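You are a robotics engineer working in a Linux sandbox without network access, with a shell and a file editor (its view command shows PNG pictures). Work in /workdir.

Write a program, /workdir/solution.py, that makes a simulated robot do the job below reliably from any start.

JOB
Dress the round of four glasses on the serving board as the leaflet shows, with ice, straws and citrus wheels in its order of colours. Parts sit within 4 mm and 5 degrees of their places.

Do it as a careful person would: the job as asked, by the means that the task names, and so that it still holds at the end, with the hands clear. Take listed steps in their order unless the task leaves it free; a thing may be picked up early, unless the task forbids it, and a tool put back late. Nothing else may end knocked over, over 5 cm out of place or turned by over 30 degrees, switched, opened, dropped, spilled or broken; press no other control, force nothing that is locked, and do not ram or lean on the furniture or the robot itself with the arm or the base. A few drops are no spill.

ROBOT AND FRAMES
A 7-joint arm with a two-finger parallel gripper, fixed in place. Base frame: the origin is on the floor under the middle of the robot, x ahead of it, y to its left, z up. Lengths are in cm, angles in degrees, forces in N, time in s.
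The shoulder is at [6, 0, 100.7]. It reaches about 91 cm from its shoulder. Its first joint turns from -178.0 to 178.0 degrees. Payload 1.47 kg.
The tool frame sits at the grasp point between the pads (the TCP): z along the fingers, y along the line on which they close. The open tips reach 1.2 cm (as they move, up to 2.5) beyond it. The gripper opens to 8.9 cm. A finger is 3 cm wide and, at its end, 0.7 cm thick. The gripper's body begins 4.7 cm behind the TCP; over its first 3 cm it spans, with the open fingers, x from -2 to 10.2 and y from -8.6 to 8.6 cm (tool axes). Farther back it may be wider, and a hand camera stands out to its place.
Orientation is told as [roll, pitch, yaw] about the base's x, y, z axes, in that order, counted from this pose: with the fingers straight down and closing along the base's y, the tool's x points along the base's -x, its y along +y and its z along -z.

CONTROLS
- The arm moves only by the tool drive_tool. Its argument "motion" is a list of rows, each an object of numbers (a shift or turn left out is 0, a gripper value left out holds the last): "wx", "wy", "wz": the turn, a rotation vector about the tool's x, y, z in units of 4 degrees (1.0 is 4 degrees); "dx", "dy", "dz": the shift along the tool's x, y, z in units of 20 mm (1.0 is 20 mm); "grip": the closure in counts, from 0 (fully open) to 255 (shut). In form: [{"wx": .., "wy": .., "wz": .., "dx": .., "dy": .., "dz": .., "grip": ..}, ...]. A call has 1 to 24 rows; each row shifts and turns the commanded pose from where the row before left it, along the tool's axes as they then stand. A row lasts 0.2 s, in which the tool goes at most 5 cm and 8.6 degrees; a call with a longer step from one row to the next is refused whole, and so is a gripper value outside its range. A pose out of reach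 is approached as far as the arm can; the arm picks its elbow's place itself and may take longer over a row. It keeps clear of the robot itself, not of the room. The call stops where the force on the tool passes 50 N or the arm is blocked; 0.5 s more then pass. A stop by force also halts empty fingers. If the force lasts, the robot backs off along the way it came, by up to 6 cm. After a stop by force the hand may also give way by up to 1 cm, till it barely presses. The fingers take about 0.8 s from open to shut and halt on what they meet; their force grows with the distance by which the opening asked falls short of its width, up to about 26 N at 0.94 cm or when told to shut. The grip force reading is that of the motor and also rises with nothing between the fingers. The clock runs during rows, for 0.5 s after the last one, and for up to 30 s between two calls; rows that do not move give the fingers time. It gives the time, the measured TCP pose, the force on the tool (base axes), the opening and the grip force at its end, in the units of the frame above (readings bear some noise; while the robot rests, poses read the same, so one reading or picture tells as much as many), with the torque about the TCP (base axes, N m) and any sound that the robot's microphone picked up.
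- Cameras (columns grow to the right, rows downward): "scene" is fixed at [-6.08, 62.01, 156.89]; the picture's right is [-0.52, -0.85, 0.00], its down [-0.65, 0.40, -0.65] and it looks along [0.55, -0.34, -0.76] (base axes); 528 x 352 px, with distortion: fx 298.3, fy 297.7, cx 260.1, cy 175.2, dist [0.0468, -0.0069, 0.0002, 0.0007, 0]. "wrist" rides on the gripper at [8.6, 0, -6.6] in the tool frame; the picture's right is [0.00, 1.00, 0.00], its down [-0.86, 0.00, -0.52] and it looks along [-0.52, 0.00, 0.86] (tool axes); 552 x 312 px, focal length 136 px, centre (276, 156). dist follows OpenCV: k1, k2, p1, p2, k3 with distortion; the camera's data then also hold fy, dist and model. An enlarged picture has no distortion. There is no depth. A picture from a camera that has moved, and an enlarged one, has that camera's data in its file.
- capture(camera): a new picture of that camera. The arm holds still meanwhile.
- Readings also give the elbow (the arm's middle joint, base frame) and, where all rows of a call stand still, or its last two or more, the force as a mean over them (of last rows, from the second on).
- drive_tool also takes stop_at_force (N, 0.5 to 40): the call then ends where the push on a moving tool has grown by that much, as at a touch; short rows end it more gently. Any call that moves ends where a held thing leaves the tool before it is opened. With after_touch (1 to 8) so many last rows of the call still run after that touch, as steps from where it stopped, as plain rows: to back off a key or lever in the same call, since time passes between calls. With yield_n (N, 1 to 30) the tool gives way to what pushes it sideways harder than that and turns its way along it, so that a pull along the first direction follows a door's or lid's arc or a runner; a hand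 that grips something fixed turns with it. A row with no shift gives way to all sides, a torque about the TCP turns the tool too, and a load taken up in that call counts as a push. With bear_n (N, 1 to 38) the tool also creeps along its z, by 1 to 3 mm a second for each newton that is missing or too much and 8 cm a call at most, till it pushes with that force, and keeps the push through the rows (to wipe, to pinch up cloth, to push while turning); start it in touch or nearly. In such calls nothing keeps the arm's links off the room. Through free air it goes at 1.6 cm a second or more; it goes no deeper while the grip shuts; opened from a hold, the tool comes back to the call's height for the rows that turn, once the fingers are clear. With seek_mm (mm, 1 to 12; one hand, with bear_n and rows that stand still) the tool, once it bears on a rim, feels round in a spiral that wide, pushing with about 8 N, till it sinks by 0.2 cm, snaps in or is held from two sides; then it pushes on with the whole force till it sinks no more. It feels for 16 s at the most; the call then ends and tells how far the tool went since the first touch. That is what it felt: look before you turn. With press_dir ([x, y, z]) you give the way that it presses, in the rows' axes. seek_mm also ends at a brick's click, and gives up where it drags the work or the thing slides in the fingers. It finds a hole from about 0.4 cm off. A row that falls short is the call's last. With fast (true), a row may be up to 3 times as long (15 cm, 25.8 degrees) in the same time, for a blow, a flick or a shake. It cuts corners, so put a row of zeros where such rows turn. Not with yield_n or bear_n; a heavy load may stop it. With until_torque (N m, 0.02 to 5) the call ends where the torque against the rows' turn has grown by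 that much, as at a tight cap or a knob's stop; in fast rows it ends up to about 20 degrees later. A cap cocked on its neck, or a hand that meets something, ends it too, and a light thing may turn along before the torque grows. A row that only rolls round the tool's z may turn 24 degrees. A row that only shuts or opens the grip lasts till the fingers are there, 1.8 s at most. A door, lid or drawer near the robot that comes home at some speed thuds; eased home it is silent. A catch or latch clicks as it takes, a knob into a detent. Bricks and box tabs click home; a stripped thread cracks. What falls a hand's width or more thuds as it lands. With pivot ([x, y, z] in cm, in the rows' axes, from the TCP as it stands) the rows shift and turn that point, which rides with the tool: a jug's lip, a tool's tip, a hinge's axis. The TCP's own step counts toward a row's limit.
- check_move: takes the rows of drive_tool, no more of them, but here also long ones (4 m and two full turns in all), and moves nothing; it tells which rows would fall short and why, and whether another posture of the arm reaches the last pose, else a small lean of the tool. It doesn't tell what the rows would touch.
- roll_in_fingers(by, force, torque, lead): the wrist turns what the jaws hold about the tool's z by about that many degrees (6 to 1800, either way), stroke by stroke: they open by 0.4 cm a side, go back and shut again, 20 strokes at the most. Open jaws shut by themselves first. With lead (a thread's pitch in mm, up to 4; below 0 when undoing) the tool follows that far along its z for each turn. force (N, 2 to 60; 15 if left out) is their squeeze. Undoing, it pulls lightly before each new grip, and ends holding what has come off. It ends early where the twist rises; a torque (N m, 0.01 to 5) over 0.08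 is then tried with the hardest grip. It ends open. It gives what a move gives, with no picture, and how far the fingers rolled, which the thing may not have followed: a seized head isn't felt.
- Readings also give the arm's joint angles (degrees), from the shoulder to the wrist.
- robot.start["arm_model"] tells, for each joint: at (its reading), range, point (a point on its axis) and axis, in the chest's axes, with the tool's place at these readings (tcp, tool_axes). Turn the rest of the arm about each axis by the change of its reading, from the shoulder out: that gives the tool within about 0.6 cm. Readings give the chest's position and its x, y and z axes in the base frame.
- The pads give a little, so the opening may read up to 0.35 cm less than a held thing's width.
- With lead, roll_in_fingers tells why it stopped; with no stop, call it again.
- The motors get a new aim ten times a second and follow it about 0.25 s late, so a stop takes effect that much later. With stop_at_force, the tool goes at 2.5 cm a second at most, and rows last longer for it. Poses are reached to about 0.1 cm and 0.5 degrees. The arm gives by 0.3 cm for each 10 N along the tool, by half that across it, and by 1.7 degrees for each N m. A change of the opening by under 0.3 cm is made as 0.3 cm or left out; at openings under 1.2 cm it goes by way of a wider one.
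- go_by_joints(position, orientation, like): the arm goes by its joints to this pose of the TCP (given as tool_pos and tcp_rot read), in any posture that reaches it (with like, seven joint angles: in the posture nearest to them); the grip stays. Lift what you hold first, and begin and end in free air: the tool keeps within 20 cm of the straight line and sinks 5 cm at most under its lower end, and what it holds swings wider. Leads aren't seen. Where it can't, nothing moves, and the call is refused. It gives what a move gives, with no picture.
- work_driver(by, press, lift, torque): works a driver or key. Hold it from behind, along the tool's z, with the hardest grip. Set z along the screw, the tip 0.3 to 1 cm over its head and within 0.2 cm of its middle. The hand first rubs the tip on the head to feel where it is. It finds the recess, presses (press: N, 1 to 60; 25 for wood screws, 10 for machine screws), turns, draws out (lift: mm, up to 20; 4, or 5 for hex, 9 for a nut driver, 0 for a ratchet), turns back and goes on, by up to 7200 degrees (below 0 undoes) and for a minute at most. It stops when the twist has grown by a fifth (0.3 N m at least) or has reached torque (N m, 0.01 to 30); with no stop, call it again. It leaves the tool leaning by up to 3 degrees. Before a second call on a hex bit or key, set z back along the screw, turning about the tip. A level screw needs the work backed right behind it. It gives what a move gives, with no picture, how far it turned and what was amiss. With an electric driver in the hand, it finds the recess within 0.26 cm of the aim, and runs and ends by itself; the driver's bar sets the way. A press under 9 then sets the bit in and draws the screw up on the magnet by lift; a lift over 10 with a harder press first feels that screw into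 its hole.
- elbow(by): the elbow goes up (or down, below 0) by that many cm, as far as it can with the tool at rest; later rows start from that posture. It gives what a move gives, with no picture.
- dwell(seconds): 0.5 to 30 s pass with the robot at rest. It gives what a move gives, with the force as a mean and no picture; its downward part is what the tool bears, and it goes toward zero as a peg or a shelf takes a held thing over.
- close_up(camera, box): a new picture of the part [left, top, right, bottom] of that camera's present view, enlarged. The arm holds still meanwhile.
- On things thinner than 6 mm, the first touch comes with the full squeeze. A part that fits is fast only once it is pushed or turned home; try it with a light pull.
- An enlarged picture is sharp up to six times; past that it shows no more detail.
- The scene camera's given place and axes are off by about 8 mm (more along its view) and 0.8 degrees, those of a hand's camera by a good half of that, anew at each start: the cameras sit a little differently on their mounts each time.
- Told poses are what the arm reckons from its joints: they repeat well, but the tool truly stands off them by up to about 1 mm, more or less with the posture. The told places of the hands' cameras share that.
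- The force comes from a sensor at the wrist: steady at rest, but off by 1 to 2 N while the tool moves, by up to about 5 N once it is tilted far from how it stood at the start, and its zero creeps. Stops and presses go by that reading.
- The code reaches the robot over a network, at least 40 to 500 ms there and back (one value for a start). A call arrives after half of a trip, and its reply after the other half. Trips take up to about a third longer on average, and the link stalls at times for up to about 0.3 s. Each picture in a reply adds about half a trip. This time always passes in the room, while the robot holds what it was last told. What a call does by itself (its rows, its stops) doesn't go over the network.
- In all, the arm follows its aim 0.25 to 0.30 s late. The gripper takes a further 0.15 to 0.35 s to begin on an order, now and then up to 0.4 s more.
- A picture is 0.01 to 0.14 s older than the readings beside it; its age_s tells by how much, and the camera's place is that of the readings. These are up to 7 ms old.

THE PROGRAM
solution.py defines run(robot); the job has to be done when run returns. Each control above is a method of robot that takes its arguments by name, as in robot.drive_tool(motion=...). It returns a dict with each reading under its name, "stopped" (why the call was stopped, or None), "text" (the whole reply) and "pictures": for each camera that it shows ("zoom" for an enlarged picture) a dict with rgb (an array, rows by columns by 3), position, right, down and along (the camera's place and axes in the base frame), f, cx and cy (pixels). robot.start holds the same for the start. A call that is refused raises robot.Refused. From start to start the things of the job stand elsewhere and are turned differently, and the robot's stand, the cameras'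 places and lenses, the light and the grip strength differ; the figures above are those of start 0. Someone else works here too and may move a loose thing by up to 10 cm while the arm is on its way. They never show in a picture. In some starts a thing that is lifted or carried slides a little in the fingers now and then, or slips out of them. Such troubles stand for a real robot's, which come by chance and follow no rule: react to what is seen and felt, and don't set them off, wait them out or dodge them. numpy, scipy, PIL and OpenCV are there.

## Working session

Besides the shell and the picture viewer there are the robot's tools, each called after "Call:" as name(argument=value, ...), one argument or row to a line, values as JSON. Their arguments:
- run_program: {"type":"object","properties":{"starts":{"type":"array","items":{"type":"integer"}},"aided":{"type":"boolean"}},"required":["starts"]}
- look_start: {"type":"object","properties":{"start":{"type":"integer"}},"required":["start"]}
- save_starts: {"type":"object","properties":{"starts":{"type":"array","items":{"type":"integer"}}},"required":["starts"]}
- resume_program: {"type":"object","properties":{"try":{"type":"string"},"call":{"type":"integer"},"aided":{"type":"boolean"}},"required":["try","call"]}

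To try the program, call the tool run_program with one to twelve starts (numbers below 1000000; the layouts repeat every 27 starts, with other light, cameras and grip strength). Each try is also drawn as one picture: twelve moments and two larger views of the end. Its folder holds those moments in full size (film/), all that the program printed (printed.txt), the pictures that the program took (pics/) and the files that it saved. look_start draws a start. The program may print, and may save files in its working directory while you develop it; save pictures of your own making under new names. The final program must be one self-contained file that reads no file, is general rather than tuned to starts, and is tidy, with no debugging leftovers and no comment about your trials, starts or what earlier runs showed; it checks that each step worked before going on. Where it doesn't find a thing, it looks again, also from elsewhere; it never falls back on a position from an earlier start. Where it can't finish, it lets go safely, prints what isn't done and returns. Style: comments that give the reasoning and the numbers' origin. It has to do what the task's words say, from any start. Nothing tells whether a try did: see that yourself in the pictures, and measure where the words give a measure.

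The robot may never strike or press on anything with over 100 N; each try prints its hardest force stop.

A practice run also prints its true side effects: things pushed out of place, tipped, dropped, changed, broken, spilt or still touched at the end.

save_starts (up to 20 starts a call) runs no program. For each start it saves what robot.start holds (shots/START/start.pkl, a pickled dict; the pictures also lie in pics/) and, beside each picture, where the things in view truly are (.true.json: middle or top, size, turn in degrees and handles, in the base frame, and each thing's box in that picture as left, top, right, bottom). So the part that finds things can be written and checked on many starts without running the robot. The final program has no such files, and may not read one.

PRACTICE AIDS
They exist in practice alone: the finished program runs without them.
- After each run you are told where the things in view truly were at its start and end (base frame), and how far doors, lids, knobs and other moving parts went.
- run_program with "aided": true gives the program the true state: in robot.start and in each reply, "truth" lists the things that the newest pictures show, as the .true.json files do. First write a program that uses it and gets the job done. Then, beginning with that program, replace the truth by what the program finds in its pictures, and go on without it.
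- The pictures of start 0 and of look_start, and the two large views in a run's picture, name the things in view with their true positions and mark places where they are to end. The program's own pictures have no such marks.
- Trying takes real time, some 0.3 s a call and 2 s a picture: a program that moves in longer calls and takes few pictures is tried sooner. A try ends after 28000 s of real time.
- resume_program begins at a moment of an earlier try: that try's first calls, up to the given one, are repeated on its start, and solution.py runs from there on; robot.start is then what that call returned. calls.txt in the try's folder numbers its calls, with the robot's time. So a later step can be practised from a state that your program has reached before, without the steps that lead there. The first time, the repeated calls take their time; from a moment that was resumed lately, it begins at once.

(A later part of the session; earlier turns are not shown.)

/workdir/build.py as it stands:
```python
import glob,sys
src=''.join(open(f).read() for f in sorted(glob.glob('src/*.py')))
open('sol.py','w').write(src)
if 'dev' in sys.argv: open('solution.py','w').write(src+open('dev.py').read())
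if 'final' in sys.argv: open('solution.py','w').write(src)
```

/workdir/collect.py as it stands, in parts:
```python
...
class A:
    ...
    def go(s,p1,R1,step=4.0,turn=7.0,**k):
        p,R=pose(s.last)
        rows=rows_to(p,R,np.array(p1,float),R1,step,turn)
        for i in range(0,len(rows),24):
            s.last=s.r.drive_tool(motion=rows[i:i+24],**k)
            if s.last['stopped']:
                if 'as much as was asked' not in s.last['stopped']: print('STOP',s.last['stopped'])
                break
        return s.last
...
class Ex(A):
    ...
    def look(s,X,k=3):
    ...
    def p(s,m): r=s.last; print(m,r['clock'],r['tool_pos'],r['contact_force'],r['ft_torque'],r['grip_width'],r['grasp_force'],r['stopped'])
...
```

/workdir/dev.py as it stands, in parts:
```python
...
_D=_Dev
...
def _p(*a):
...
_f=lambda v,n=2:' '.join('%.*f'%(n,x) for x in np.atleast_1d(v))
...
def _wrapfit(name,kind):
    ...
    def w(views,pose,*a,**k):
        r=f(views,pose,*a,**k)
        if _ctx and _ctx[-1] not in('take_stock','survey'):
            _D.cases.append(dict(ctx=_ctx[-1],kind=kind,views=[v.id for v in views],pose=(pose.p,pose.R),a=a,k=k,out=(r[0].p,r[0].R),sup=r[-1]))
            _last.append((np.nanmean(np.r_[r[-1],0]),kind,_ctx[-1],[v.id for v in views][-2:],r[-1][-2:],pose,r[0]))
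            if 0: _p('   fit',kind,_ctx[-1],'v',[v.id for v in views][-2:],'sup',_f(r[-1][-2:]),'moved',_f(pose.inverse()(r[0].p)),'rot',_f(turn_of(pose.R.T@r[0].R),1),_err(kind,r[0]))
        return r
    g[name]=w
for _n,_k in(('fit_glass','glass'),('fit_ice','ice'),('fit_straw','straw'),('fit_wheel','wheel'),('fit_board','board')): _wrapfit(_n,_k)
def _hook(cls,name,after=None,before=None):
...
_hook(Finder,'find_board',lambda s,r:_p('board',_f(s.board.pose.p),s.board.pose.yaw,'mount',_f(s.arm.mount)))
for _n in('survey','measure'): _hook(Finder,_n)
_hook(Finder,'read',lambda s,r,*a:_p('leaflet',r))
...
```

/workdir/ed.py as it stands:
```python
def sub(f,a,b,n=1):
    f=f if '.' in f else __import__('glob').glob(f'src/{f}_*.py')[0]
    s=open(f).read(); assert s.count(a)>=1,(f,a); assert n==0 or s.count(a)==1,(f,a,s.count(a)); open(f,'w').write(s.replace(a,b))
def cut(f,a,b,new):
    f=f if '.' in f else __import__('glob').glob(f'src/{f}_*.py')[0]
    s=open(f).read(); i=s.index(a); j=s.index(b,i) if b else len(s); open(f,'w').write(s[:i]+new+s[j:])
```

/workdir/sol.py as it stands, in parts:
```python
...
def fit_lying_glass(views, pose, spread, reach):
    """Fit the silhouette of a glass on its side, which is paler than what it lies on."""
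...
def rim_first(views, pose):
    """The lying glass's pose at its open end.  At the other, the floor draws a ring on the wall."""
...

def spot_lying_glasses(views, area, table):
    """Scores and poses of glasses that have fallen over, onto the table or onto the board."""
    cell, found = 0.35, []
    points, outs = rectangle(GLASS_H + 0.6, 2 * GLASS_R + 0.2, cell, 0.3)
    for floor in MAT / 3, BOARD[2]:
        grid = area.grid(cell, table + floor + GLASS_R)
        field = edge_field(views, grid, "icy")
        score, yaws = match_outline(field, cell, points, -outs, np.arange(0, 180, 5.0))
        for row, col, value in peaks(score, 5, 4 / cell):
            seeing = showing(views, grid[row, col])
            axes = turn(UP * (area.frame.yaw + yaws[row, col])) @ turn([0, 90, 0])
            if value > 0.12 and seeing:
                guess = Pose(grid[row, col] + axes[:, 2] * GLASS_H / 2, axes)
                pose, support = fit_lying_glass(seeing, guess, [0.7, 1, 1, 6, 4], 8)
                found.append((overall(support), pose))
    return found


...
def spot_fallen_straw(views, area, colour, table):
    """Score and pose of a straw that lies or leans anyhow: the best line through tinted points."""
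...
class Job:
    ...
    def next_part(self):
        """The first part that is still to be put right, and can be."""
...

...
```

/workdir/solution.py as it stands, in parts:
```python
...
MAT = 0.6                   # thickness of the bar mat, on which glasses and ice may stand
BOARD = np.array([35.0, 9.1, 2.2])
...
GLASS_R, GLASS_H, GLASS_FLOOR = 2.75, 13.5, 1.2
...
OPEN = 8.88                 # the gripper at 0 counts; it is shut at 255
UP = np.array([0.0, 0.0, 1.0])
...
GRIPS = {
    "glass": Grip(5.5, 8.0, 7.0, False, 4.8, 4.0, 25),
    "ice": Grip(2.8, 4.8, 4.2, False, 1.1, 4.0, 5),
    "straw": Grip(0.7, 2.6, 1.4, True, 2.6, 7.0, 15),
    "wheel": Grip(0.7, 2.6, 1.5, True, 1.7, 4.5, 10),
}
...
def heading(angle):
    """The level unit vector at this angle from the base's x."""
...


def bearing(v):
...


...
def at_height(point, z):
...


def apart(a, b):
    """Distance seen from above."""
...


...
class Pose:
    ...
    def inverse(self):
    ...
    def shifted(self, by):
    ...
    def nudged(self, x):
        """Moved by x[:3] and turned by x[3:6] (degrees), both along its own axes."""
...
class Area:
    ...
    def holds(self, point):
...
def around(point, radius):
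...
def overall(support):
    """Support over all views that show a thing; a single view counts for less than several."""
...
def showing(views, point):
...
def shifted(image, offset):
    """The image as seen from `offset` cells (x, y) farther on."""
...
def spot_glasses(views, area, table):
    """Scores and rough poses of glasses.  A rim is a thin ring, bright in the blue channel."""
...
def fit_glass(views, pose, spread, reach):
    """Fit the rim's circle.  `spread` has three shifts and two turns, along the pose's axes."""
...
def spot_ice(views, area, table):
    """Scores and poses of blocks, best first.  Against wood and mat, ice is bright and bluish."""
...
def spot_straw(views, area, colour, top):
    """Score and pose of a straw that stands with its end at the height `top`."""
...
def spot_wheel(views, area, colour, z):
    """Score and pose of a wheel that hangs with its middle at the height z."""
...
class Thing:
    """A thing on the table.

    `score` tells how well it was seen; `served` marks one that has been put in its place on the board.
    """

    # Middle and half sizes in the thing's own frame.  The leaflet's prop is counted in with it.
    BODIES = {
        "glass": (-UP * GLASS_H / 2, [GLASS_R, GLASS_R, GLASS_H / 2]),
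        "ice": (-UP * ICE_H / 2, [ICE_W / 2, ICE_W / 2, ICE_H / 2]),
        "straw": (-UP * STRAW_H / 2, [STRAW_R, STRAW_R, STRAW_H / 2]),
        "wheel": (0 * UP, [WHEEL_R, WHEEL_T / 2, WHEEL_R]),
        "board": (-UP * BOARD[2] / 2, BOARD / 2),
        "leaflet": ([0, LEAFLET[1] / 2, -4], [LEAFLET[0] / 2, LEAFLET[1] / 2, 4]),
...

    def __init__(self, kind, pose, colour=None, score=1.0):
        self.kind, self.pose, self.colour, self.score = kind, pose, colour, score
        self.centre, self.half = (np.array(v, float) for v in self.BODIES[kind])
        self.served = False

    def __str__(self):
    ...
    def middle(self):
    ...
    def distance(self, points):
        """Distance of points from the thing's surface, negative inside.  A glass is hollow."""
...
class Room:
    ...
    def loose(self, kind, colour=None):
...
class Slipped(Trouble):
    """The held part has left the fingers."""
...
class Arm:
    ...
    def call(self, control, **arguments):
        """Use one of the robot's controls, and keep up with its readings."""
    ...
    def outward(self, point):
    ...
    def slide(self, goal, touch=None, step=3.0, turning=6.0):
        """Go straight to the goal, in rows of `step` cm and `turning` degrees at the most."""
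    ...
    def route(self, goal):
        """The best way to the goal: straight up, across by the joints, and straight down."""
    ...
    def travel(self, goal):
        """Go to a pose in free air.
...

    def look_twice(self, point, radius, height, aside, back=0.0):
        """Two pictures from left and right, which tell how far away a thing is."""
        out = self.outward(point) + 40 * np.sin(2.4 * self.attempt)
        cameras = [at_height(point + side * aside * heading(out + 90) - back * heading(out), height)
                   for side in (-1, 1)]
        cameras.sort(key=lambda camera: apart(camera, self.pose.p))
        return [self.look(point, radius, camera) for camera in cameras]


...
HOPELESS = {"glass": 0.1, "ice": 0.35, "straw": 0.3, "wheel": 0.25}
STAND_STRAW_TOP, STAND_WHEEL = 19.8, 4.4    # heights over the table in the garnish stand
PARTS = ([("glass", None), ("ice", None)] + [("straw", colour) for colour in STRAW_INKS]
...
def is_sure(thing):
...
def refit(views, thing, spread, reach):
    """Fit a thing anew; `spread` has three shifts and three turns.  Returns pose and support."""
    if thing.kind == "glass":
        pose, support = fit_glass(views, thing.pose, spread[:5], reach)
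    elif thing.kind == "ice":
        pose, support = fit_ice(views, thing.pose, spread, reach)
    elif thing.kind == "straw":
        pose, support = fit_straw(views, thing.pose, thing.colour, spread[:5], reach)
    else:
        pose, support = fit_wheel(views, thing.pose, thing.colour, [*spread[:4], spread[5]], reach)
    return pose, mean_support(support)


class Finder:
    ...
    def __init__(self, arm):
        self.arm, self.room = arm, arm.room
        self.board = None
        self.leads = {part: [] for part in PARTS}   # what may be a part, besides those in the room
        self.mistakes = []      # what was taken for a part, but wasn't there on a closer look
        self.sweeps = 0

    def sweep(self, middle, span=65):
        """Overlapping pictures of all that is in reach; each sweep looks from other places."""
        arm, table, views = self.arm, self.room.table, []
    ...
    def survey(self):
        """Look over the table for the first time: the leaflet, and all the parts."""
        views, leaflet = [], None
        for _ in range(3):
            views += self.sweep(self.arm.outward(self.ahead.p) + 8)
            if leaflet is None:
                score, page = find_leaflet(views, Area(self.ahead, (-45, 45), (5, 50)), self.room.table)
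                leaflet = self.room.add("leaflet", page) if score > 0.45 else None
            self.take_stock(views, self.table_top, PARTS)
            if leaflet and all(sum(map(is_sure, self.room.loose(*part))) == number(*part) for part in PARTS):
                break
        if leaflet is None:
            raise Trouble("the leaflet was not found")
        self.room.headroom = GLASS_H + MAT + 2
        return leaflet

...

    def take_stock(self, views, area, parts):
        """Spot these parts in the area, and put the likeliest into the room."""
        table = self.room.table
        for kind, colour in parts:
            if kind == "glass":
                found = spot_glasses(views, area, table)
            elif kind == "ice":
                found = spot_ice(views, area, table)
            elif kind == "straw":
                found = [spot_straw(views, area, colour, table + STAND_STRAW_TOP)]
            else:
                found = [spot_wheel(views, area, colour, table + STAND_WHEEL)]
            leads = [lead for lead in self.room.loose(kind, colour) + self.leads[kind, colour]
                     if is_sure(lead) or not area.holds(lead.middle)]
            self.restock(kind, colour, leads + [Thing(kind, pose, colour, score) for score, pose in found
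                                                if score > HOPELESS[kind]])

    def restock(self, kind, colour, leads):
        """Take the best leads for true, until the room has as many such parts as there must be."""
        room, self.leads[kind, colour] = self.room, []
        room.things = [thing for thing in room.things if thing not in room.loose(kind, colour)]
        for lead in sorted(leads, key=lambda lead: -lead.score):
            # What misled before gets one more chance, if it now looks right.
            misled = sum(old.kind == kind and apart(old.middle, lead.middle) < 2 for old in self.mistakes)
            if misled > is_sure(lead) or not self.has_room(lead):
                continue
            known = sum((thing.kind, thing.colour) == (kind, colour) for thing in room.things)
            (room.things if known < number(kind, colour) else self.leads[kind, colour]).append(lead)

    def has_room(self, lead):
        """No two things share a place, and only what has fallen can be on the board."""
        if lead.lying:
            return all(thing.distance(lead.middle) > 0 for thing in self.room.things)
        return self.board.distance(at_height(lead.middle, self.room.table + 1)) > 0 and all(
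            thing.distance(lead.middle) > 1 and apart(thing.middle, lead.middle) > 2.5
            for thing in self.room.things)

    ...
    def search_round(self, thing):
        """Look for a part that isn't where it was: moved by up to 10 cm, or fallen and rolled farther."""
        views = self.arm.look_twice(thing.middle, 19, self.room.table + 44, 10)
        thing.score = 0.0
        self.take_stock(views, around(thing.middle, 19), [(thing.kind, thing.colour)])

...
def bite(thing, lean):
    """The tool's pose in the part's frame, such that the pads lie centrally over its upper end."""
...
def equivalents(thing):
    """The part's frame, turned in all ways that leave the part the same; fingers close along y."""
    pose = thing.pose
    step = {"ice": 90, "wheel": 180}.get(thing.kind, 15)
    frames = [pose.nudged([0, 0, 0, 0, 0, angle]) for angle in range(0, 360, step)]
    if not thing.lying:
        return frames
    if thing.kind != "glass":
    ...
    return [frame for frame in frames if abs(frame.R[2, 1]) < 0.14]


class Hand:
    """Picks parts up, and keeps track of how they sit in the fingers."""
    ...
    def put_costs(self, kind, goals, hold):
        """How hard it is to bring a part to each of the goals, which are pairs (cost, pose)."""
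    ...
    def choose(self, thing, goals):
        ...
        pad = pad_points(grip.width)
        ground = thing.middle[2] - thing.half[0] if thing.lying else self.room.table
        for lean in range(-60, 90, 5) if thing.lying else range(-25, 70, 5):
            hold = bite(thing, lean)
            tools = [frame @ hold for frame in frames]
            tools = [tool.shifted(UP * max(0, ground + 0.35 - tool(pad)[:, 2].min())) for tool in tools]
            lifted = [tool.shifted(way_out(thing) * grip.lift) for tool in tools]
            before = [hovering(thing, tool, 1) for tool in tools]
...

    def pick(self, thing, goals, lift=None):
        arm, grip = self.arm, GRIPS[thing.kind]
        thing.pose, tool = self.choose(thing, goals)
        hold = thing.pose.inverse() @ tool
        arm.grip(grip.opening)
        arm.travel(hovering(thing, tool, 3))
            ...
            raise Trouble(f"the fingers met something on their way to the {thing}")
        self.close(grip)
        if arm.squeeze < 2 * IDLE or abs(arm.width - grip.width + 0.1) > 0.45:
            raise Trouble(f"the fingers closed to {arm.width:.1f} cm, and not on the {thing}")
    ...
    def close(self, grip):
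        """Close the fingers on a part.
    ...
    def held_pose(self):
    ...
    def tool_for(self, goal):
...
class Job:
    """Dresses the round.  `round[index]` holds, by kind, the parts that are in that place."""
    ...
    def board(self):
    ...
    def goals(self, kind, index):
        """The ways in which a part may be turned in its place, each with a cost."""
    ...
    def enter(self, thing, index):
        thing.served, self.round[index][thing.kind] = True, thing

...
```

```bash
cd /workdir && cat > e2.py <<'EOF'
from ed import *
# --- room
sub('f','''    `score` tells how well it was seen; `served` marks one that has been put in its place on the board.
    """
''','''    `score` tells how well it was seen.  `served` marks one that has been put in its place on the board,
    `fallen` one that was found in a way in which only a fall leaves it.
    """
''')
sub('f','''colour=None, score=1.0):
        self.kind, self.pose, self.colour, self.score = kind, pose, colour, score
        self.centre, self.half = (np.array(v, float) for v in self.BODIES[kind])
        self.served = False
''','''colour=None, score=1.0, fallen=False):
        self.kind, self.pose, self.colour, self.score = kind, pose, colour, score
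        self.centre, self.half = (np.array(v, float) for v in self.BODIES[kind])
        self.served, self.fallen = False, fallen
''')
# --- arm
cut('g','    def look_twice',None,'''    def look_round(self, point, radius, height, aside, back=0.0, sides=(-90, 90)):
        """Pictures from several sides, which together tell how far away a thing is."""
        out = self.outward(point) + 40 * np.sin(2.4 * self.attempt)
        cameras = [at_height(point + aside * heading(out + side) - back * heading(out), height)
                   for side in sides]
        cameras.sort(key=lambda camera: apart(camera, self.pose.p))
        return [self.look(point, radius, camera) for camera in cameras]
''')
sub('h','look_twice','look_round',0); sub('j','look_twice','look_round',0)
# --- glass
sub('c','''def spot_lying_glasses(views, area, table):
    """Scores and poses of glasses that have fallen over, onto the table or onto the board."""
''','''def spot_lying_glasses(views, area, table):
    """Supports and poses of glasses that have fallen over, on the table or on the board."""
''')
# --- finder
sub('h','''STAND_STRAW_TOP,''','''THREE_SIDES = (-60, 60, 180)     # two views can't tell the height of what lies in line with them
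STAND_STRAW_TOP,''')
sub('h','''    if thing.kind == "glass":
        pose, support = fit_glass(views, thing.pose, spread[:5], reach)
''','''    if thing.kind == "glass":
        pose, support = (fit_lying_glass if thing.lying else fit_glass)(views, thing.pose, spread[:5], reach)
''')
sub('h','''        self.sweeps = 0

''','''        self.sweeps = 0
        self.first_views = []   # of the table, before anything was touched

''')
sub('h','''        self.room.headroom = GLASS_H + MAT + 2
''','''        self.room.headroom, self.first_views = GLASS_H + MAT + 2, views
''')
cut('h','    def take_stock','    def restock','''    def spot(self, views, area, kind, colour, floor):
        """Scores and poses of such parts as they are laid out, on a surface of this height."""
        if kind == "glass":
            return spot_glasses(views, area, floor)
        if kind == "ice":
            return spot_ice(views, area, floor)
        if kind == "straw":
            return [spot_straw(views, area, colour, floor + STAND_STRAW_TOP)]
        return [spot_wheel(views, area, colour, floor + STAND_WHEEL)]

    def spot_fallen(self, views, area, kind, colour):
        """Scores and poses of such parts as a fall may leave them."""
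        table = self.room.table
        if kind == "straw":
            return [spot_fallen_straw(views, area, colour, table)]
        if kind == "wheel":
            return []
        found = [(score, pose) for score, pose in self.spot(views, area, kind, colour, table + BOARD[2] - MAT / 2)
                 if self.board.distance(at_height(pose.p, table + 1)) < 1]
        if kind == "glass":
            found += [(self.newness(pose, support), pose)
                      for support, pose in spot_lying_glasses(views, area, table)]
        return found

    def newness(self, pose, support):
        """A lying glass's score.  The steel rack looks much like one, but was there from the start."""
        before = showing(self.first_views, pose(-UP * GLASS_H / 2))
        return (support - (overall(fit_lying_glass(before, pose, [0.1] * 5, 3)[1]) if before else 0.3)) / 2

    def take_stock(self, views, area, parts):
        """Spot these parts in the area, and put the likeliest into the room."""
        for kind, colour in parts:
            found = [(*entry, False) for entry in self.spot(views, area, kind, colour, self.room.table)]
            if self.first_views:
                found += [(*entry, True) for entry in self.spot_fallen(views, area, kind, colour)]
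            leads = [lead for lead in self.room.loose(kind, colour) + self.leads[kind, colour]
                     if is_sure(lead) or not area.holds(lead.middle)]
            self.restock(kind, colour, leads + [Thing(kind, pose, colour, score, fallen)
                                                for score, pose, fallen in found if score > HOPELESS[kind]])

''')
sub('h','''        if lead.lying:
            return all(thing.distance(lead.middle) > 0 for thing in self.room.things)
''','''        if lead.lying or lead.fallen:
            return all(thing.distance(lead.middle) > 0 and (thing.kind != lead.kind or thing.colour
                                                            or apart(thing.middle, lead.middle) > 2.5)
                       for thing in self.room.things)
''')
sub('h','''        views = self.arm.look_round(thing.middle, 19, self.room.table + 44, 10)
''','''        views = self.arm.look_round(thing.middle, 20, self.room.table + 44, 11, 0, THREE_SIDES)
''')
sub('h','around(thing.middle, 19)','around(thing.middle, 22)')
sub('h','''        if thing.kind == "glass":
            views = arm.look_round(thing.pose.p, 5.5''','''        if thing.kind == "glass" and thing.lying:
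            views = arm.look_round(thing.middle, 9, table + 32, 9, 0, THREE_SIDES)
            pose, support = refit(views, thing, [1, 1, 1, 8, 8, 0], 20)
            pose, support = rim_first(views, pose), support * (self.newness(pose, support) > 0.15)
        elif thing.kind == "straw" and thing.fallen:
            views = arm.look_round(thing.middle, 11, thing.middle[2] + 30, 10, 0, THREE_SIDES)
            support, pose = spot_fallen_straw(views, around(thing.middle, 11), thing.colour, table)
        elif thing.kind == "glass":
            views = arm.look_round(thing.pose.p, 5.5''')
# --- hand
sub('i','''    pose = thing.pose
    step = {"ice": 90, "wheel": 180}.get(thing.kind, 15)
    frames = [pose.nudged([0, 0, 0, 0, 0, angle]) for angle in range(0, 360, step)]
''','''    pose = thing.pose
    step = {"ice": 90, "wheel": 180}.get(thing.kind, 15)
    level = bearing(pose.R[2]) if step == 15 else 0.0      # turns a round part's y level
    frames = [pose.nudged([0, 0, 0, 0, 0, level + angle]) for angle in range(0, 360, step)]
''')
sub('i','''        ground = thing.middle[2] - thing.half[0] if thing.lying else self.room.table
        for lean in range(-60, 90, 5) if thing.lying else range(-25, 70, 5):
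            hold = bite(thing, lean)
            tools = [frame @ hold for frame in frames]
            tools = [tool.shifted(UP * max(0, ground + 0.35 - tool(pad)[:, 2].min())) for tool in tools]
''','''        # The pads keep 3.5 mm over the table, or over whatever the end of a lying part rests on.
        floors = [0.35 + (frame(-UP)[2] - thing.half[0] if thing.lying else self.room.table) for frame in frames]
        # A lying part is stood up by leaning the hand one way to take it, and the other way to put it.
        # Leaning forwards at the end would hide a straw behind the fingers.
        for lean in range(-60, -30 if thing.kind == "straw" else 90, 5) if thing.lying else range(-25, 70, 5):
            hold = bite(thing, lean)
            tools = [frame @ hold for frame in frames]
            tools = [tool.shifted(UP * max(0, floor - tool(pad)[:, 2].min())) for tool, floor in zip(tools, floors)]
''')
sub('i','''        self.close(grip)
''','''        if thing.kind == "straw" and thing.lying:
            # The pads have to get past the middle of 7 mm, so they feel for the table.
            if arm.slide(tool.shifted(-UP * 0.8), touch=2, step=0.1):
                arm.slide(arm.pose.shifted(UP * 0.2))
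        self.close(grip)
''')
sub('i','''    def pick(self, thing, goals, lift=None):
        arm, grip = self.arm, GRIPS[thing.kind]
''','''    def pick(self, thing, goals, lift=None):
        arm, grip = self.arm, GRIPS[thing.kind]
        if thing.kind == "straw" and thing.fallen and not thing.lying:
            lift = GLASS_H      # it may have dropped into a glass
''')
sub('j','''        thing.served, self.round[index][thing.kind] = True, thing''','''        thing.served, thing.fallen, self.round[index][thing.kind] = True, False, thing''')
sub('dev.py',"(('fit_glass','glass'),","(('fit_glass','glass'),('fit_lying_glass','glass'),")
sub('dev.py',"not in('take_stock','survey')","not in('take_stock','survey','newness')")
sub('dev.py',"for _n in('survey','measure')","for _n in('survey','measure','newness')")
EOF
python e2.py && cat > x5.py <<'EOF'

# ---- injected slip-outs: the fingers open a little on the way, once for each listed part
_DROPS={('glass',1),('straw',0)}
_ONLY=[('glass',0),('glass',1),('ice',0),('straw',0)]
Job.wanted=lambda s:_ONLY
_carry=Hand.carry
def _xcarry(s,goals,height):
    job,arm=_D.job,s.arm; part=job.next_part()
    if part in _DROPS:
        _DROPS.discard(part); thing=arm.held
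        rng=np.random.default_rng(int(abs(job.board.p[0]*1000))+len(_DROPS))
        costs=s.put_costs(thing.kind,goals,arm.grasp.inverse()); goal=goals[int(np.argmin(costs))][1]
        first,across,angles=arm.route(s.tool_for(goal).shifted(UP*height))
        arm.slide(first,step=4.0); arm.travel(across[int(rng.uniform(.1,.7)*len(across))])
        d=heading(rng.uniform(0,360)); arm.held=None
        rows=arm.rows([arm.pose.shifted(d*k*.7) for k in range(1,7)])
        rows[0]['grip']=int(255*(1-(GRIPS[thing.kind].width+1)/OPEN))
        arm.call('drive_tool',motion=rows); arm.grip(0); arm.held=thing
        _p('XX dropped',thing,_f(s.held_pose().p,0))
        raise Slipped('injected slip')
    return _carry(s,goals,height)
Hand.carry=_xcarry
EOF
python build.py dev && cat x5.py >> solution.py && python -c "import solution" && cat collect.py | head -30
```

```text
import numpy as np, pickle, cv2
from scipy.spatial.transform import Rotation as Rot
R0=np.diag([-1.,1.,-1.])
def rpy2R(r): return Rot.from_euler('xyz',r,degrees=True).as_matrix()@R0
def R2rpy(R): return Rot.from_matrix(R@R0.T).as_euler('xyz',degrees=True)
def pose(r): return np.array(r['tool_pos'],float),rpy2R(r['tcp_rot'])
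def rows_to(p,R,p1,R1,step=4.0,turn=7.0,grip=None):
    rv=Rot.from_matrix(R.T@R1).as_rotvec()
    n=int(max(1,np.ceil(np.linalg.norm(p1-p)/step),np.ceil(np.degrees(np.linalg.norm(rv))/turn)))
    out=[];Rc=R.copy();d=(p1-p)/n;w=np.degrees(rv)/n/4
    for i in range(n):
        s=Rc.T@d/2
        row=dict(dx=s[0],dy=s[1],dz=s[2],wx=w[0],wy=w[1],wz=w[2])
        if grip is not None: row['grip']=grip
        out.append({k:float(v) for k,v in row.items()}); Rc=Rc@Rot.from_rotvec(rv/n).as_matrix()
    return out
class A:
    def __init__(s,robot): s.r=robot; s.last=robot.start
    def go(s,p1,R1,step=4.0,turn=7.0,**k):
        p,R=pose(s.last)
        rows=rows_to(p,R,np.array(p1,float),R1,step,turn)
        for i in range(0,len(rows),24):
            s.last=s.r.drive_tool(motion=rows[i:i+24],**k)
            if s.last['stopped']:
                if 'as much as was asked' not in s.last['stopped']: print('STOP',s.last['stopped'])
                break
        return s.last
    def grip(s,g):
        s.last=s.r.drive_tool(motion=[dict(grip=g)]); return s.last
def toolR(az,lean):
```

Call:
run_program(
  starts=[7,8,10,11,13,14],
  aided=true,
)

```text
start 7: the program ran to its end; ended at 622 s after 405 calls; force stops 0; side effects: hb ice1 on the floor; picture: runs/031_start7/film.png
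truly, at the start (base frame, cm): serving board middle [44.4, 39.4, 75.1], turned -43.0 degrees; collins glass middle [4.9, 53.3, 81.1], turned -86.0 degrees; long ice block middle [53.5, 49.5, 78.4], turned 177.0 degrees; cocktail straw middle [72.7, 18.4, 84.3], turned 142.0 degrees; lime wheel middle [69.5, 25.9, 78.4], turned -38.0 degrees; collins glass middle [24.9, 62.6, 81.3], turned -156.0 degrees; long ice block middle [14.2, 48.2, 79.0], turned -165.0 degrees; cocktail straw middle [65.3, 8.9, 84.3], turned 142.0 degrees; orange wheel middle [61.0, 14.8, 78.4], turned -38.0 degrees; collins glass middle [35.4, 66.3, 81.1], turned -65.0 degrees; long ice block middle [37.5, 34.4, 78.4], turned -107.0 degrees; cocktail straw middle [76.3, 23.2, 84.3], turned 142.0 degrees; collins glass middle [21.4, 53.3, 81.3], turned 14.0 degrees; long ice block middle [54.4, 5.1, 78.4], turned -19.0 degrees; cocktail straw middle [69.0, 13.7, 84.3], turned 142.0 degrees; lemon wheel middle [65.3, 20.3, 78.4], turned -38.0 degrees
truly, at the end (base frame, cm): serving board middle [44.4, 39.4, 75.1], turned -43.0 degrees; collins glass middle [35.2, 48.2, 81.9], turned -160.0 degrees; long ice block middle [53.5, 49.5, 78.4], turned 177.0 degrees; cocktail straw middle [75.6, 17.9, 75.1], turned -118.0 degrees; lime wheel middle [67.8, 23.7, 78.4], turned -34.0 degrees; collins glass middle [41.4, 42.5, 81.9], turned 116.0 degrees; cocktail straw middle [65.3, 8.9, 84.3], turned 142.0 degrees; orange wheel middle [61.0, 14.8, 78.4], turned -37.0 degrees; collins glass middle [35.4, 66.3, 81.1], turned -65.0 degrees; long ice block middle [35.1, 48.1, 80.8], turned 137.0 degrees; cocktail straw middle [76.3, 23.2, 84.3], turned 142.0 degrees; collins glass middle [15.2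, 50.1, 77.3], turned -112.0 degrees; long ice block middle [54.4, 5.1, 78.4], turned -19.0 degrees; cocktail straw middle [69.0, 13.7, 84.3], turned 142.0 degrees; lemon wheel middle [65.2, 20.3, 78.4], turned -37.0 degrees; ice rack middle [36.4, 26.9, 75.5], turned -56.0 degrees
Glass 2: injected slip.
Glass 1: injected slip.
Glass 1: the fingers met something on their way to the green straw.
Glass 1: the fingers met something on their way to the green straw.
Glass 1: the fingers met something on their way to the green straw.
Glass 1: the fingers closed to 1.2 cm, and not on the green straw.
Glass 1: the fingers closed to 1.2 cm, and not on the green straw.
Glass 1: the fingers closed to 1.2 cm, and not on the green straw.
Glass 1: the fingers closed to 1.2 cm, and not on the green straw.
Glass 1: the fingers closed to 1.2 cm, and not on the green straw.
Glass 1: the fingers closed to 1.2 cm, and not on the green straw.
Glass 1: the fingers met something on their way to the green straw.
Glass 1: the fingers met something on their way to the green straw.
Glass 1: the fingers met something on their way to the green straw.
Glass 1: the fingers met something on their way to the green straw.
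Not done: the straw of place 1.
calls 405 pics 111 clock 622 real 546

start 8: the program ran to its end; ended at 450 s after 344 calls; force stops 0; side effects: none; picture: runs/031_start8/film.png
truly, at the start (base frame, cm): serving board middle [53.7, -11.3, 75.1], turned -84.0 degrees; collins glass middle [39.2, 7.8, 81.1], turned -88.0 degrees; long ice block middle [44.0, -21.4, 78.4], turned 92.0 degrees; cocktail straw middle [41.5, -43.4, 84.3], turned 90.0 degrees; lime wheel middle [45.5, -36.4, 78.4], turned -90.0 degrees; collins glass middle [66.9, 22.6, 80.7], turned 131.0 degrees; long ice block middle [38.6, 24.6, 79.0], turned -57.0 degrees; cocktail straw middle [29.5, -43.3, 84.3], turned 90.0 degrees; orange wheel middle [31.5, -36.3, 78.4], turned -90.0 degrees; collins glass middle [28.4, 18.2, 81.0], turned -16.0 degrees; long ice block middle [30.2, 3.6, 75.4], turned -114.0 degrees; cocktail straw middle [47.5, -43.4, 84.3], turned 90.0 degrees; collins glass middle [56.5, 16.4, 81.3], turned 145.0 degrees; long ice block middle [48.8, -51.2, 78.4], turned -175.0 degrees; cocktail straw middle [35.5, -43.4, 84.3], turned 90.0 degrees; lemon wheel middle [38.5, -36.4, 78.4], turned -90.0 degrees
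truly, at the end (base frame, cm): serving board middle [53.8, -11.3, 75.1], turned -84.0 degrees; collins glass middle [43.6, -9.2, 76.8], turned -23.0 degrees; long ice block middle [44.0, -21.4, 78.4], turned 92.0 degrees; cocktail straw middle [47.0, -24.9, 74.8], turned -1.0 degrees; lime wheel middle [45.5, -36.4, 78.4], turned -90.0 degrees; collins glass middle [66.9, 22.6, 80.7], turned 131.0 degrees; long ice block middle [52.4, 1.5, 80.8], turned 6.0 degrees; cocktail straw middle [29.5, -43.3, 84.3], turned 90.0 degrees; orange wheel middle [31.5, -36.3, 78.4], turned -90.0 degrees; collins glass middle [52.6, 1.6, 81.9], turned -143.0 degrees; long ice block middle [30.2, 3.6, 75.4], turned -114.0 degrees; cocktail straw middle [47.5, -43.4, 84.3], turned 90.0 degrees; collins glass middle [53.4, -7.0, 81.9], turned 91.0 degrees; long ice block middle [48.8, -51.2, 78.4], turned -175.0 degrees; cocktail straw middle [35.5, -43.4, 84.3], turned 90.0 degrees; lemon wheel middle [38.5, -36.4, 78.4], turned -90.0 degrees
Glass 1: the glass would not go into its recess.
Glass 2: injected slip.
Glass 1: injected slip.
Glass 1: there is no room to take hold of the green straw.
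Glass 1: there is no room to take hold of the green straw.
Glass 1: there is no room to take hold of the green straw.
Glass 1: there is no room to take hold of the green straw.
Glass 1: there is no room to take hold of the green straw.
Glass 1: there is no room to take hold of the green straw.
Glass 1: there is no room to take hold of the green straw.
Glass 1: there is no room to take hold of the green straw.
Glass 1: there is no room to take hold of the green straw.
Glass 1: there is no room to take hold of the green straw.
Glass 1: there is no room to take hold of the green straw.
Glass 1: there is no room to take hold of the green straw.
Glass 1: there is no room to take hold of the green straw.
Not done: the straw of place 1.
calls 343 pics 98 clock 449 real 410

start 10: the program ran to its end; ended at 619 s after 403 calls; force stops 0; side effects: none; picture: runs/031_start10/film.png
truly, at the start (base frame, cm): serving board middle [54.8, 30.0, 75.1], turned -45.0 degrees; collins glass middle [33.7, 58.8, 81.3], turned -93.0 degrees; long ice block middle [20.3, 38.0, 79.0], turned 142.0 degrees; cocktail straw middle [77.6, 9.2, 84.3], turned 136.0 degrees; lime wheel middle [75.4, 16.9, 78.4], turned -44.0 degrees; collins glass middle [24.6, 53.2, 81.3], turned -72.0 degrees; long ice block middle [58.7, 15.0, 78.4], turned -152.0 degrees; cocktail straw middle [69.2, 0.6, 84.3], turned 136.0 degrees; orange wheel middle [65.6, 6.9, 78.4], turned -44.0 degrees; collins glass middle [54.2, 44.5, 80.7], turned -171.0 degrees; long ice block middle [42.8, 29.2, 78.4], turned -16.0 degrees; cocktail straw middle [81.8, 13.5, 84.3], turned 136.0 degrees; collins glass middle [16.3, 46.1, 81.3], turned 62.0 degrees; long ice block middle [45.0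, 9.3, 78.4], turned 149.0 degrees; cocktail straw middle [73.4, 4.9, 84.3], turned 136.0 degrees; lemon wheel middle [70.5, 11.9, 78.4], turned -44.0 degrees
truly, at the end (base frame, cm): serving board middle [54.3, 29.6, 75.1], turned -47.0 degrees; collins glass middle [51.4, 32.9, 81.9], turned 112.0 degrees; long ice block middle [20.3, 38.0, 79.0], turned 142.0 degrees; cocktail straw middle [52.2, 20.0, 77.0], turned 133.0 degrees; lime wheel middle [75.4, 16.9, 78.4], turned -44.0 degrees; collins glass middle [23.1, 41.5, 77.3], turned -142.0 degrees; long ice block middle [58.7, 15.0, 78.4], turned -152.0 degrees; cocktail straw middle [69.2, 0.6, 84.3], turned 136.0 degrees; orange wheel middle [65.6, 6.9, 78.4], turned -44.0 degrees; collins glass middle [54.2, 44.5, 80.7], turned -171.0 degrees; long ice block middle [42.8, 29.2, 78.4], turned -16.0 degrees; cocktail straw middle [81.8, 13.5, 84.3], turned 136.0 degrees; collins glass middle [45.6, 39.0, 81.9], turned -121.0 degrees; long ice block middle [45.6, 38.8, 80.8], turned 134.0 degrees; cocktail straw middle [73.4, 4.9, 84.3], turned 136.0 degrees; lemon wheel middle [70.5, 11.9, 78.4], turned -44.0 degrees
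Glass 2: injected slip.
Glass 1: injected slip.
Glass 1: the fingers met something on their way to the green straw.
Glass 1: the fingers met something on their way to the green straw.
Glass 1: the fingers met something on their way to the green straw.
Glass 1: the fingers met something on their way to the green straw.
Glass 1: the fingers met something on their way to the green straw.
Glass 1: the fingers met something on their way to the green straw.
Glass 1: the fingers met something on their way to the green straw.
Glass 1: the fingers met something on their way to the green straw.
Glass 1: the fingers closed to 0.6 cm, and not on the green straw.
Glass 1: the glass is not where it was.
Glass 1: the green straw can't be seen in the fingers.
Glass 1: the straw can't be made out in the glass.
Glass 1: the straw can't be made out in the glass.
Not done: the straw of place 1.
calls 403 pics 108 clock 618 real 578

start 11: the program ran to its end; ended at 577 s after 391 calls; force stops 0; side effects: none; picture: runs/031_start11/film.png
truly, at the start (base frame, cm): serving board middle [44.0, 45.2, 75.1], turned -48.0 degrees; collins glass middle [21.1, 52.4, 81.1], turned -101.0 degrees; long ice block middle [27.6, 68.7, 79.0], turned -133.0 degrees; cocktail straw middle [65.5, 19.0, 84.3], turned 132.0 degrees; lime wheel middle [63.7, 26.8, 78.4], turned -48.0 degrees; collins glass middle [44.7, 67.6, 80.7], turned 4.0 degrees; long ice block middle [28.5, 30.7, 78.4], turned 12.0 degrees; cocktail straw middle [56.6, 10.9, 84.3], turned 132.0 degrees; orange wheel middle [53.4, 17.4, 78.4], turned -48.0 degrees; collins glass middle [7.3, 58.8, 81.3], turned 44.0 degrees; long ice block middle [54.7, 47.7, 78.4], turned 96.0 degrees; cocktail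 straw middle [69.9, 23.0, 84.3], turned 132.0 degrees; collins glass middle [19.9, 71.7, 81.3], turned 86.0 degrees; long ice block middle [26.0, 53.1, 75.4], turned 17.0 degrees; cocktail straw middle [61.0, 14.9, 84.3], turned 132.0 degrees; lemon wheel middle [58.6, 22.1, 78.4], turned -48.0 degrees
truly, at the end (base frame, cm): serving board middle [44.0, 45.3, 75.1], turned -48.0 degrees; collins glass middle [35.4, 54.7, 81.9], turned 107.0 degrees; long ice block middle [27.6, 68.7, 79.0], turned -133.0 degrees; cocktail straw middle [41.1, 57.9, 74.3], turned -138.0 degrees; lime wheel middle [63.7, 26.8, 78.4], turned -48.0 degrees; collins glass middle [44.7, 67.6, 80.7], turned 4.0 degrees; long ice block middle [35.4, 54.6, 80.8], turned -48.0 degrees; cocktail straw middle [56.6, 10.9, 84.3], turned 132.0 degrees; orange wheel middle [53.4, 17.4, 78.4], turned -48.0 degrees; collins glass middle [21.8, 49.6, 78.2], turned -45.0 degrees; long ice block middle [54.8, 47.6, 78.4], turned 96.0 degrees; cocktail straw middle [69.9, 23.0, 84.3], turned 132.0 degrees; collins glass middle [41.2, 48.3, 81.9], turned -36.0 degrees; long ice block middle [27.8, 53.7, 75.4], turned 16.0 degrees; cocktail straw middle [61.0, 14.9, 84.3], turned 132.0 degrees; lemon wheel middle [58.6, 22.1, 78.4], turned -48.0 degrees
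Glass 2: injected slip.
Glass 1: injected slip.
Glass 1: the fingers met something on their way to the green straw.
Glass 1: the fingers met something on their way to the green straw.
Glass 1: the fingers met something on their way to the green straw.
Glass 1: the fingers met something on their way to the green straw.
Glass 1: the fingers met something on their way to the green straw.
Glass 1: the fingers met something on their way to the green straw.
Glass 1: the fingers met something on their way to the green straw.
Glass 1: the fingers met something on their way to the green straw.
Glass 1: the fingers met something on their way to the green straw.
Glass 1: the fingers met something on their way to the green straw.
Glass 1: the fingers met something on their way to the green straw.
Glass 1: the fingers met something on their way to the green straw.
Glass 1: the fingers met something on their way to the green straw.
Not done: the straw of place 1.
calls 391 pics 113 clock 577 real 482

start 13: the program ran to its end; ended at 1165 s after 715 calls; force stops 0; side effects: none; picture: runs/031_start13/film.png
truly, at the start (base frame, cm): serving board middle [50.9, 37.6, 75.1], turned -45.0 degrees; collins glass middle [51.1, 58.2, 80.7], turned -119.0 degrees; long ice block middle [50.6, 26.5, 78.4], turned 15.0 degrees; cocktail straw middle [68.2, 11.9, 84.3], turned 138.0 degrees; lime wheel middle [65.7, 19.6, 78.4], turned -42.0 degrees; collins glass middle [34.2, 81.0, 81.1], turned 114.0 degrees; long ice block middle [24.8, 65.6, 79.0], turned 163.0 degrees; cocktail straw middle [60.2, 3.0, 84.3], turned 138.0 degrees; orange wheel middle [56.4, 9.1, 78.4], turned -42.0 degrees; collins glass middle [25.6, 52.4, 81.3], turned -176.0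 degrees; long ice block middle [44.9, 16.8, 78.4], turned -168.0 degrees; cocktail straw middle [72.2, 16.4, 84.3], turned 138.0 degrees; collins glass middle [30.0, 60.2, 81.3], turned 57.0 degrees; long ice block middle [27.6, 42.5, 78.4], turned 21.0 degrees; cocktail straw middle [64.2, 7.4, 84.3], turned 138.0 degrees; lemon wheel middle [61.0, 14.3, 78.4], turned -42.0 degrees
truly, at the end (base frame, cm): serving board middle [50.9, 37.6, 75.1], turned -45.0 degrees; collins glass middle [47.7, 40.7, 81.9], turned 152.0 degrees; long ice block middle [50.6, 26.5, 78.4], turned 15.0 degrees; cocktail straw middle [67.9, 35.9, 75.6], turned 101.0 degrees; lime wheel middle [65.7, 19.6, 78.4], turned -42.0 degrees; collins glass middle [34.2, 81.0, 81.1], turned 114.0 degrees; long ice block middle [24.8, 65.6, 79.0], turned 163.0 degrees; cocktail straw middle [60.2, 3.0, 84.3], turned 138.0 degrees; orange wheel middle [56.4, 9.1, 78.4], turned -42.0 degrees; collins glass middle [41.9, 46.7, 81.9], turned 19.0 degrees; long ice block middle [41.8, 46.7, 80.8], turned 135.0 degrees; cocktail straw middle [72.2, 16.4, 84.3], turned 138.0 degrees; collins glass middle [26.3, 50.5, 77.3], turned -66.0 degrees; long ice block middle [27.6, 42.5, 78.4], turned 21.0 degrees; cocktail straw middle [64.2, 7.4, 84.3], turned 138.0 degrees; lemon wheel middle [61.0, 14.3, 78.4], turned -42.0 degrees
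Glass 1: the glass slipped out of the fingers.
Glass 1: the glass slid too far in the fingers to be carried.
Glass 2: injected slip.
Glass 1: injected slip.
Glass 1: the glass is not where it was.
Glass 1: the glass is not where it was.
Glass 1: the glass is not where it was.
Glass 1: the glass is not where it was.
Glass 1: the glass is not where it was.
Glass 1: the glass is not where it was.
Glass 1: the glass is not where it was.
Glass 1: the glass is not where it was.
Glass 1: the glass is not where it was.
Glass 1: the glass is not where it was.
Glass 1: the glass is not where it was.
Glass 1: the glass is not where it was.
Glass 1: the glass is not where it was.
Not done: the glass of place 1.
Not done: the straw of place 1.
calls 715 pics 201 clock 1164 real 1011

start 14: the program ran to its end; ended at 385 s after 235 calls; force stops 0; side effects: none; picture: runs/031_start14/film.png
truly, at the start (base frame, cm): serving board middle [50.0, -7.5, 75.1], turned -90.0 degrees; collins glass middle [39.9, 18.3, 81.3], turned 86.0 degrees; long ice block middle [41.6, -22.8, 78.4], turned 29.0 degrees; cocktail straw middle [59.9, -42.6, 84.3], turned 87.0 degrees; lime wheel middle [64.3, -35.8, 78.4], turned -93.0 degrees; collins glass middle [32.5, 31.3, 81.3], turned -37.0 degrees; long ice block middle [61.9, -6.9, 78.4], turned -158.0 degrees; cocktail straw middle [48.0, -42.0, 84.3], turned 87.0 degrees; orange wheel middle [50.3, -35.1, 78.4], turned -93.0 degrees; collins glass middle [63.6, 8.0, 80.7], turned 142.0 degrees; long ice block middle [26.6, -20.1, 78.4], turned -47.0 degrees; cocktail straw middle [65.9, -42.9, 84.3], turned 87.0 degrees; collins glass middle [63.9, 21.5, 80.7], turned -28.0 degrees; long ice block middle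 [57.7, -1.1, 78.4], turned 9.0 degrees; cocktail straw middle [54.0, -42.3, 84.3], turned 87.0 degrees; lemon wheel middle [57.3, -35.5, 78.4], turned -93.0 degrees
truly, at the end (base frame, cm): serving board middle [50.0, -7.5, 75.1], turned -90.0 degrees; collins glass middle [49.9, 5.3, 81.9], turned 76.0 degrees; long ice block middle [41.6, -22.8, 78.4], turned 29.0 degrees; cocktail straw middle [51.9, 5.4, 85.9], turned 128.0 degrees; lime wheel middle [64.3, -35.8, 78.4], turned -93.0 degrees; collins glass middle [49.8, -3.3, 81.9], turned -176.0 degrees; long ice block middle [61.9, -6.9, 78.4], turned -158.0 degrees; cocktail straw middle [48.0, -42.0, 84.3], turned 87.0 degrees; orange wheel middle [50.3, -35.1, 78.4], turned -93.0 degrees; collins glass middle [63.6, 8.0, 80.7], turned 142.0 degrees; long ice block middle [49.9, 5.2, 80.8], turned 90.0 degrees; cocktail straw middle [65.9, -42.9, 84.3], turned 87.0 degrees; collins glass middle [63.9, 21.5, 80.7], turned -28.0 degrees; long ice block middle [57.7, -1.1, 78.4], turned 9.0 degrees; cocktail straw middle [53.9, -42.3, 84.3], turned 87.0 degrees; lemon wheel middle [57.3, -35.5, 78.4], turned -93.0 degrees
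Glass 2: injected slip.
Glass 1: injected slip.
The round is dressed.
calls 234 pics 69 clock 384 real 346
```

```bash
cd /workdir; for s in 11 13; do echo "#### $s"; awk '/XX dropped green/{f=1} f' runs/031_start$s/log.txt | head -24 | cut -c1-175; done; echo; awk '/XX dropped green/{f=1} f' runs/031_start14/log.txt | head -40 | cut -c1-175
```

```text
#### 11
[186 p57 274s] XX dropped green straw 47 45 113
[186 p57 274s] TROUBLE in serve injected slip
[188 p57 278s]  ! search_round
[194 p60 284s]   leads ('straw', 'green') 0.82 | 
[194 p60 284s] == straw 0
[194 p60 284s] LIKE 53 1 0 124 3 38 -7 got 45 1 8 124 2 38 -7
[200 p63 290s]    fit straw measure [63, 64] sup 0.78 0.96 mv -0.07 -0.13 -0.07 rot -0.2 0.3 -0.0 err -0.03 0.04 -0.04 tilt 90.0/90
[200 p63 290s]  choose green straw polar 51 66 77 81 35 cost 2.94
[204 p64 296s]    fit straw pick [65] sup 1.00 mv -0.00 -0.02 0.02 rot -0.1 -0.0 0.0 err 0.02 0.00 -0.04 tilt 90.0/90
[206 p64 300s] TROUBLE in pick the fingers met something on their way to the green straw
[208 p64 304s] == straw 0
[211 p65 308s] LIKE 66 3 0 121 -3 39 10 got 59 3 7 121 -4 39 10
[215 p67 313s]    fit straw measure [67, 68] sup 0.78 0.93 mv -0.03 -0.11 -0.12 rot 0.5 -0.3 0.0 err -0.05 -0.01 -0.04 tilt 90.1/90
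[215 p67 313s]  choose green straw polar 51 65 77 81 35 cost 3.09
[219 p68 318s]    fit straw pick [69] sup 1.00 mv 0.00 -0.05 -0.06 rot 0.1 -0.0 0.0 err 0.04 0.00 -0.04 tilt 90.1/90
[221 p68 322s] TROUBLE in pick the fingers met something on their way to the green straw
[223 p68 327s] == straw 0
[230 p71 335s]    fit straw measure [71, 72] sup 0.89 0.98 mv 0.10 0.11 -0.01 rot -0.4 0.6 0.0 err -0.05 0.01 -0.03 tilt 89.9/90
[230 p71 335s]  choose green straw polar 51 65 77 81 35 cost 3.02
[234 p72 342s]    fit straw pick [73] sup 1.00 mv 0.00 -0.01 -0.04 rot 0.1 -0.0 0.0 err 0.04 0.05 -0.03 tilt 90.1/90
[236 p72 346s] TROUBLE in pick the fingers met something on their way to the green straw
[238 p72 350s] == straw 0
[245 p75 358s]    fit straw measure [75, 76] sup 0.65 0.94 mv 0.16 0.12 0.01 rot 0.1 0.3 0.0 err -0.06 -0.03 -0.02 tilt 89.8/90
[245 p75 358s]  choose green straw polar 51 66 77 81 30 cost 2.90
#### 13
[225 p75 368s] XX dropped green straw 55 32 113
[225 p75 368s] TROUBLE in serve injected slip
[227 p75 373s]  ! search_round
[233 p78 380s]   leads ('straw', 'green') 0.91 | 
[233 p78 380s] == straw 0
[239 p81 386s]    fit straw measure [81, 82] sup 1.00 1.00 mv -0.12 0.27 0.09 rot -0.7 -1.2 -0.0 err 0.04 0.03 -0.10 tilt 81.9/98
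[239 p81 386s]  choose green straw polar 32 62 80 -14 22 cost 0.86
[243 p82 391s]    fit straw pick [83] sup 1.00 mv -0.00 0.04 0.02 rot -0.0 -0.0 -0.0 err 0.02 0.08 -0.09 tilt 81.9/98
[249 p82 403s]  picked w 0.68 F 1.9
[252 p82 410s]  carried polar 54 60 111 110 -60
[253 p83 410s]    fit straw regard [84] sup 0.97 mv -0.00 0.00 0.00 rot -0.2 1.8 0.0 err -0.36 0.01 -0.09 tilt 1.8/179
[254 p84 410s]    fit glass find_rim [85] sup nan mv 0.00 0.00 0.00 rot 0.0 0.0 0.0 err 0.07 -0.03 -0.09 tilt 0.0/0
[254 p84 410s]  ! follow_board
[260 p86 418s]    fit board follow_board [86, 87] sup 0.58 0.64 mv 0.03 -0.02 -0.00 rot 0.0 0.0 0.2 err 0.03 -0.02 -0.14 tilt 0.0/0 yaw -0.1
[260 p86 418s] TROUBLE in find_rim the glass is not where it was
[261 p86 421s] == straw 0
[263 p86 424s]  carried polar 54 60 111 110 -58
[264 p87 424s]    fit straw regard [88] sup 0.92 mv -0.00 0.03 0.00 rot 0.4 1.1 -0.0 err -0.57 0.06 0.11 tilt 1.1/178
[265 p88 424s]    fit glass find_rim [89] sup nan mv 0.00 0.00 0.00 rot 0.0 0.0 0.0 err 0.07 -0.03 -0.09 tilt 0.0/0
[265 p88 424s]  ! follow_board
[270 p90 432s]    fit board follow_board [90, 91] sup 0.61 0.60 mv 0.00 0.00 -0.00 rot 0.0 0.0 0.1 err 0.05 0.02 -0.14 tilt 0.0/0 yaw -0.2
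[270 p90 432s] TROUBLE in find_rim the glass is not where it was
[271 p90 435s] == glass 0
[282 p92 457s]    fit glass glass_is_right [92, 93] sup 1.00 0.97 mv 0.05 0.00 0.03 rot 0.0 0.1 0.0 err 0.01 0.06 -0.05 tilt 0.1/0

[187 p55 311s] XX dropped green straw 56 -26 116
[187 p55 311s] TROUBLE in serve injected slip
[189 p55 315s]  ! search_round
[195 p58 323s]   leads ('straw', 'green') 0.88 | 
[195 p58 323s] == straw 0
[199 p60 329s]    fit straw measure [60, 61] sup 0.96 0.94 mv 0.08 -0.00 -0.15 rot 0.1 -0.2 0.0 err 0.10 0.06 -0.22 tilt 1.3/1
[199 p60 329s]  choose green straw polar -25 57 93 5 15 cost 0.00
[202 p61 335s]    fit straw pick [62] sup 0.96 mv -0.05 -0.00 0.00 rot -0.1 0.0 -0.0 err 0.06 0.03 -0.22 tilt 1.2/1
[206 p61 344s]  picked w 0.66 F 2.6
[209 p61 349s]  carried polar 7 46 111 -7 15
[210 p62 349s]    fit straw regard [63] sup 1.00 mv -0.00 0.02 -0.00 rot -0.1 0.1 -0.0 err 0.02 -0.01 -0.23 tilt 0.2/0
[211 p63 349s]    fit glass find_rim [64] sup 0.92 mv 0.01 -0.03 -0.00 rot -0.0 0.0 -0.0 err 0.03 0.02 -0.02 tilt 0.0/0
[213 p63 355s]   meets False 0.5 0.2 -0.2 sq 1.9
[216 p63 360s]  lower rest -0.10 F 0.6 0.0 0.0 T -0.04 0.08 -0.01
[217 p64 360s]    fit straw regard [65] sup 1.00 mv -0.00 0.02 -0.00 rot -0.1 -0.1 0.0 err 0.04 0.05 -0.12 tilt 0.1/0
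[219 p64 363s]   meets False 0.6 0.1 -0.3 sq 2.6
[220 p64 365s]   meets False 0.8 0.0 -0.3 sq 2.0
[221 p64 370s]   meets False 0.7 0.1 -0.2 sq 1.6
[228 p66 378s]    fit glass find_rim [66, 67] sup 0.93 0.95 mv 0.02 0.02 0.01 rot -0.0 0.0 -0.0 err 0.06 0.01 -0.01 tilt 0.0/0
[228 p66 378s]    fit straw straw_is_right [66, 67] sup 0.94 0.88 mv -0.14 0.01 -0.16 rot 0.2 -0.2 0.0 err 0.05 0.02 -0.28 tilt 0.3/0
[228 p66 378s]  RIGHT straw 0 -0.14 0.01 -0.16 yaw -0.0 tilt 0.3
[232 p68 382s]    fit glass find_rim [68, 69] sup 0.95 0.93 mv -0.01 -0.01 -0.00 rot 0.0 -0.0 0.0 err 0.04 0.04 -0.02 tilt 0.0/0
[232 p68 382s]    fit straw straw_is_right [68, 69] sup 0.94 0.94 mv -0.14 0.01 -0.20 rot 0.0 -0.3 90.1 err 0.02 0.05 -0.33 tilt 0.2/0
[232 p68 382s]  RIGHT straw 0 -0.14 0.01 -0.20 yaw 0.1 tilt 0.2
```

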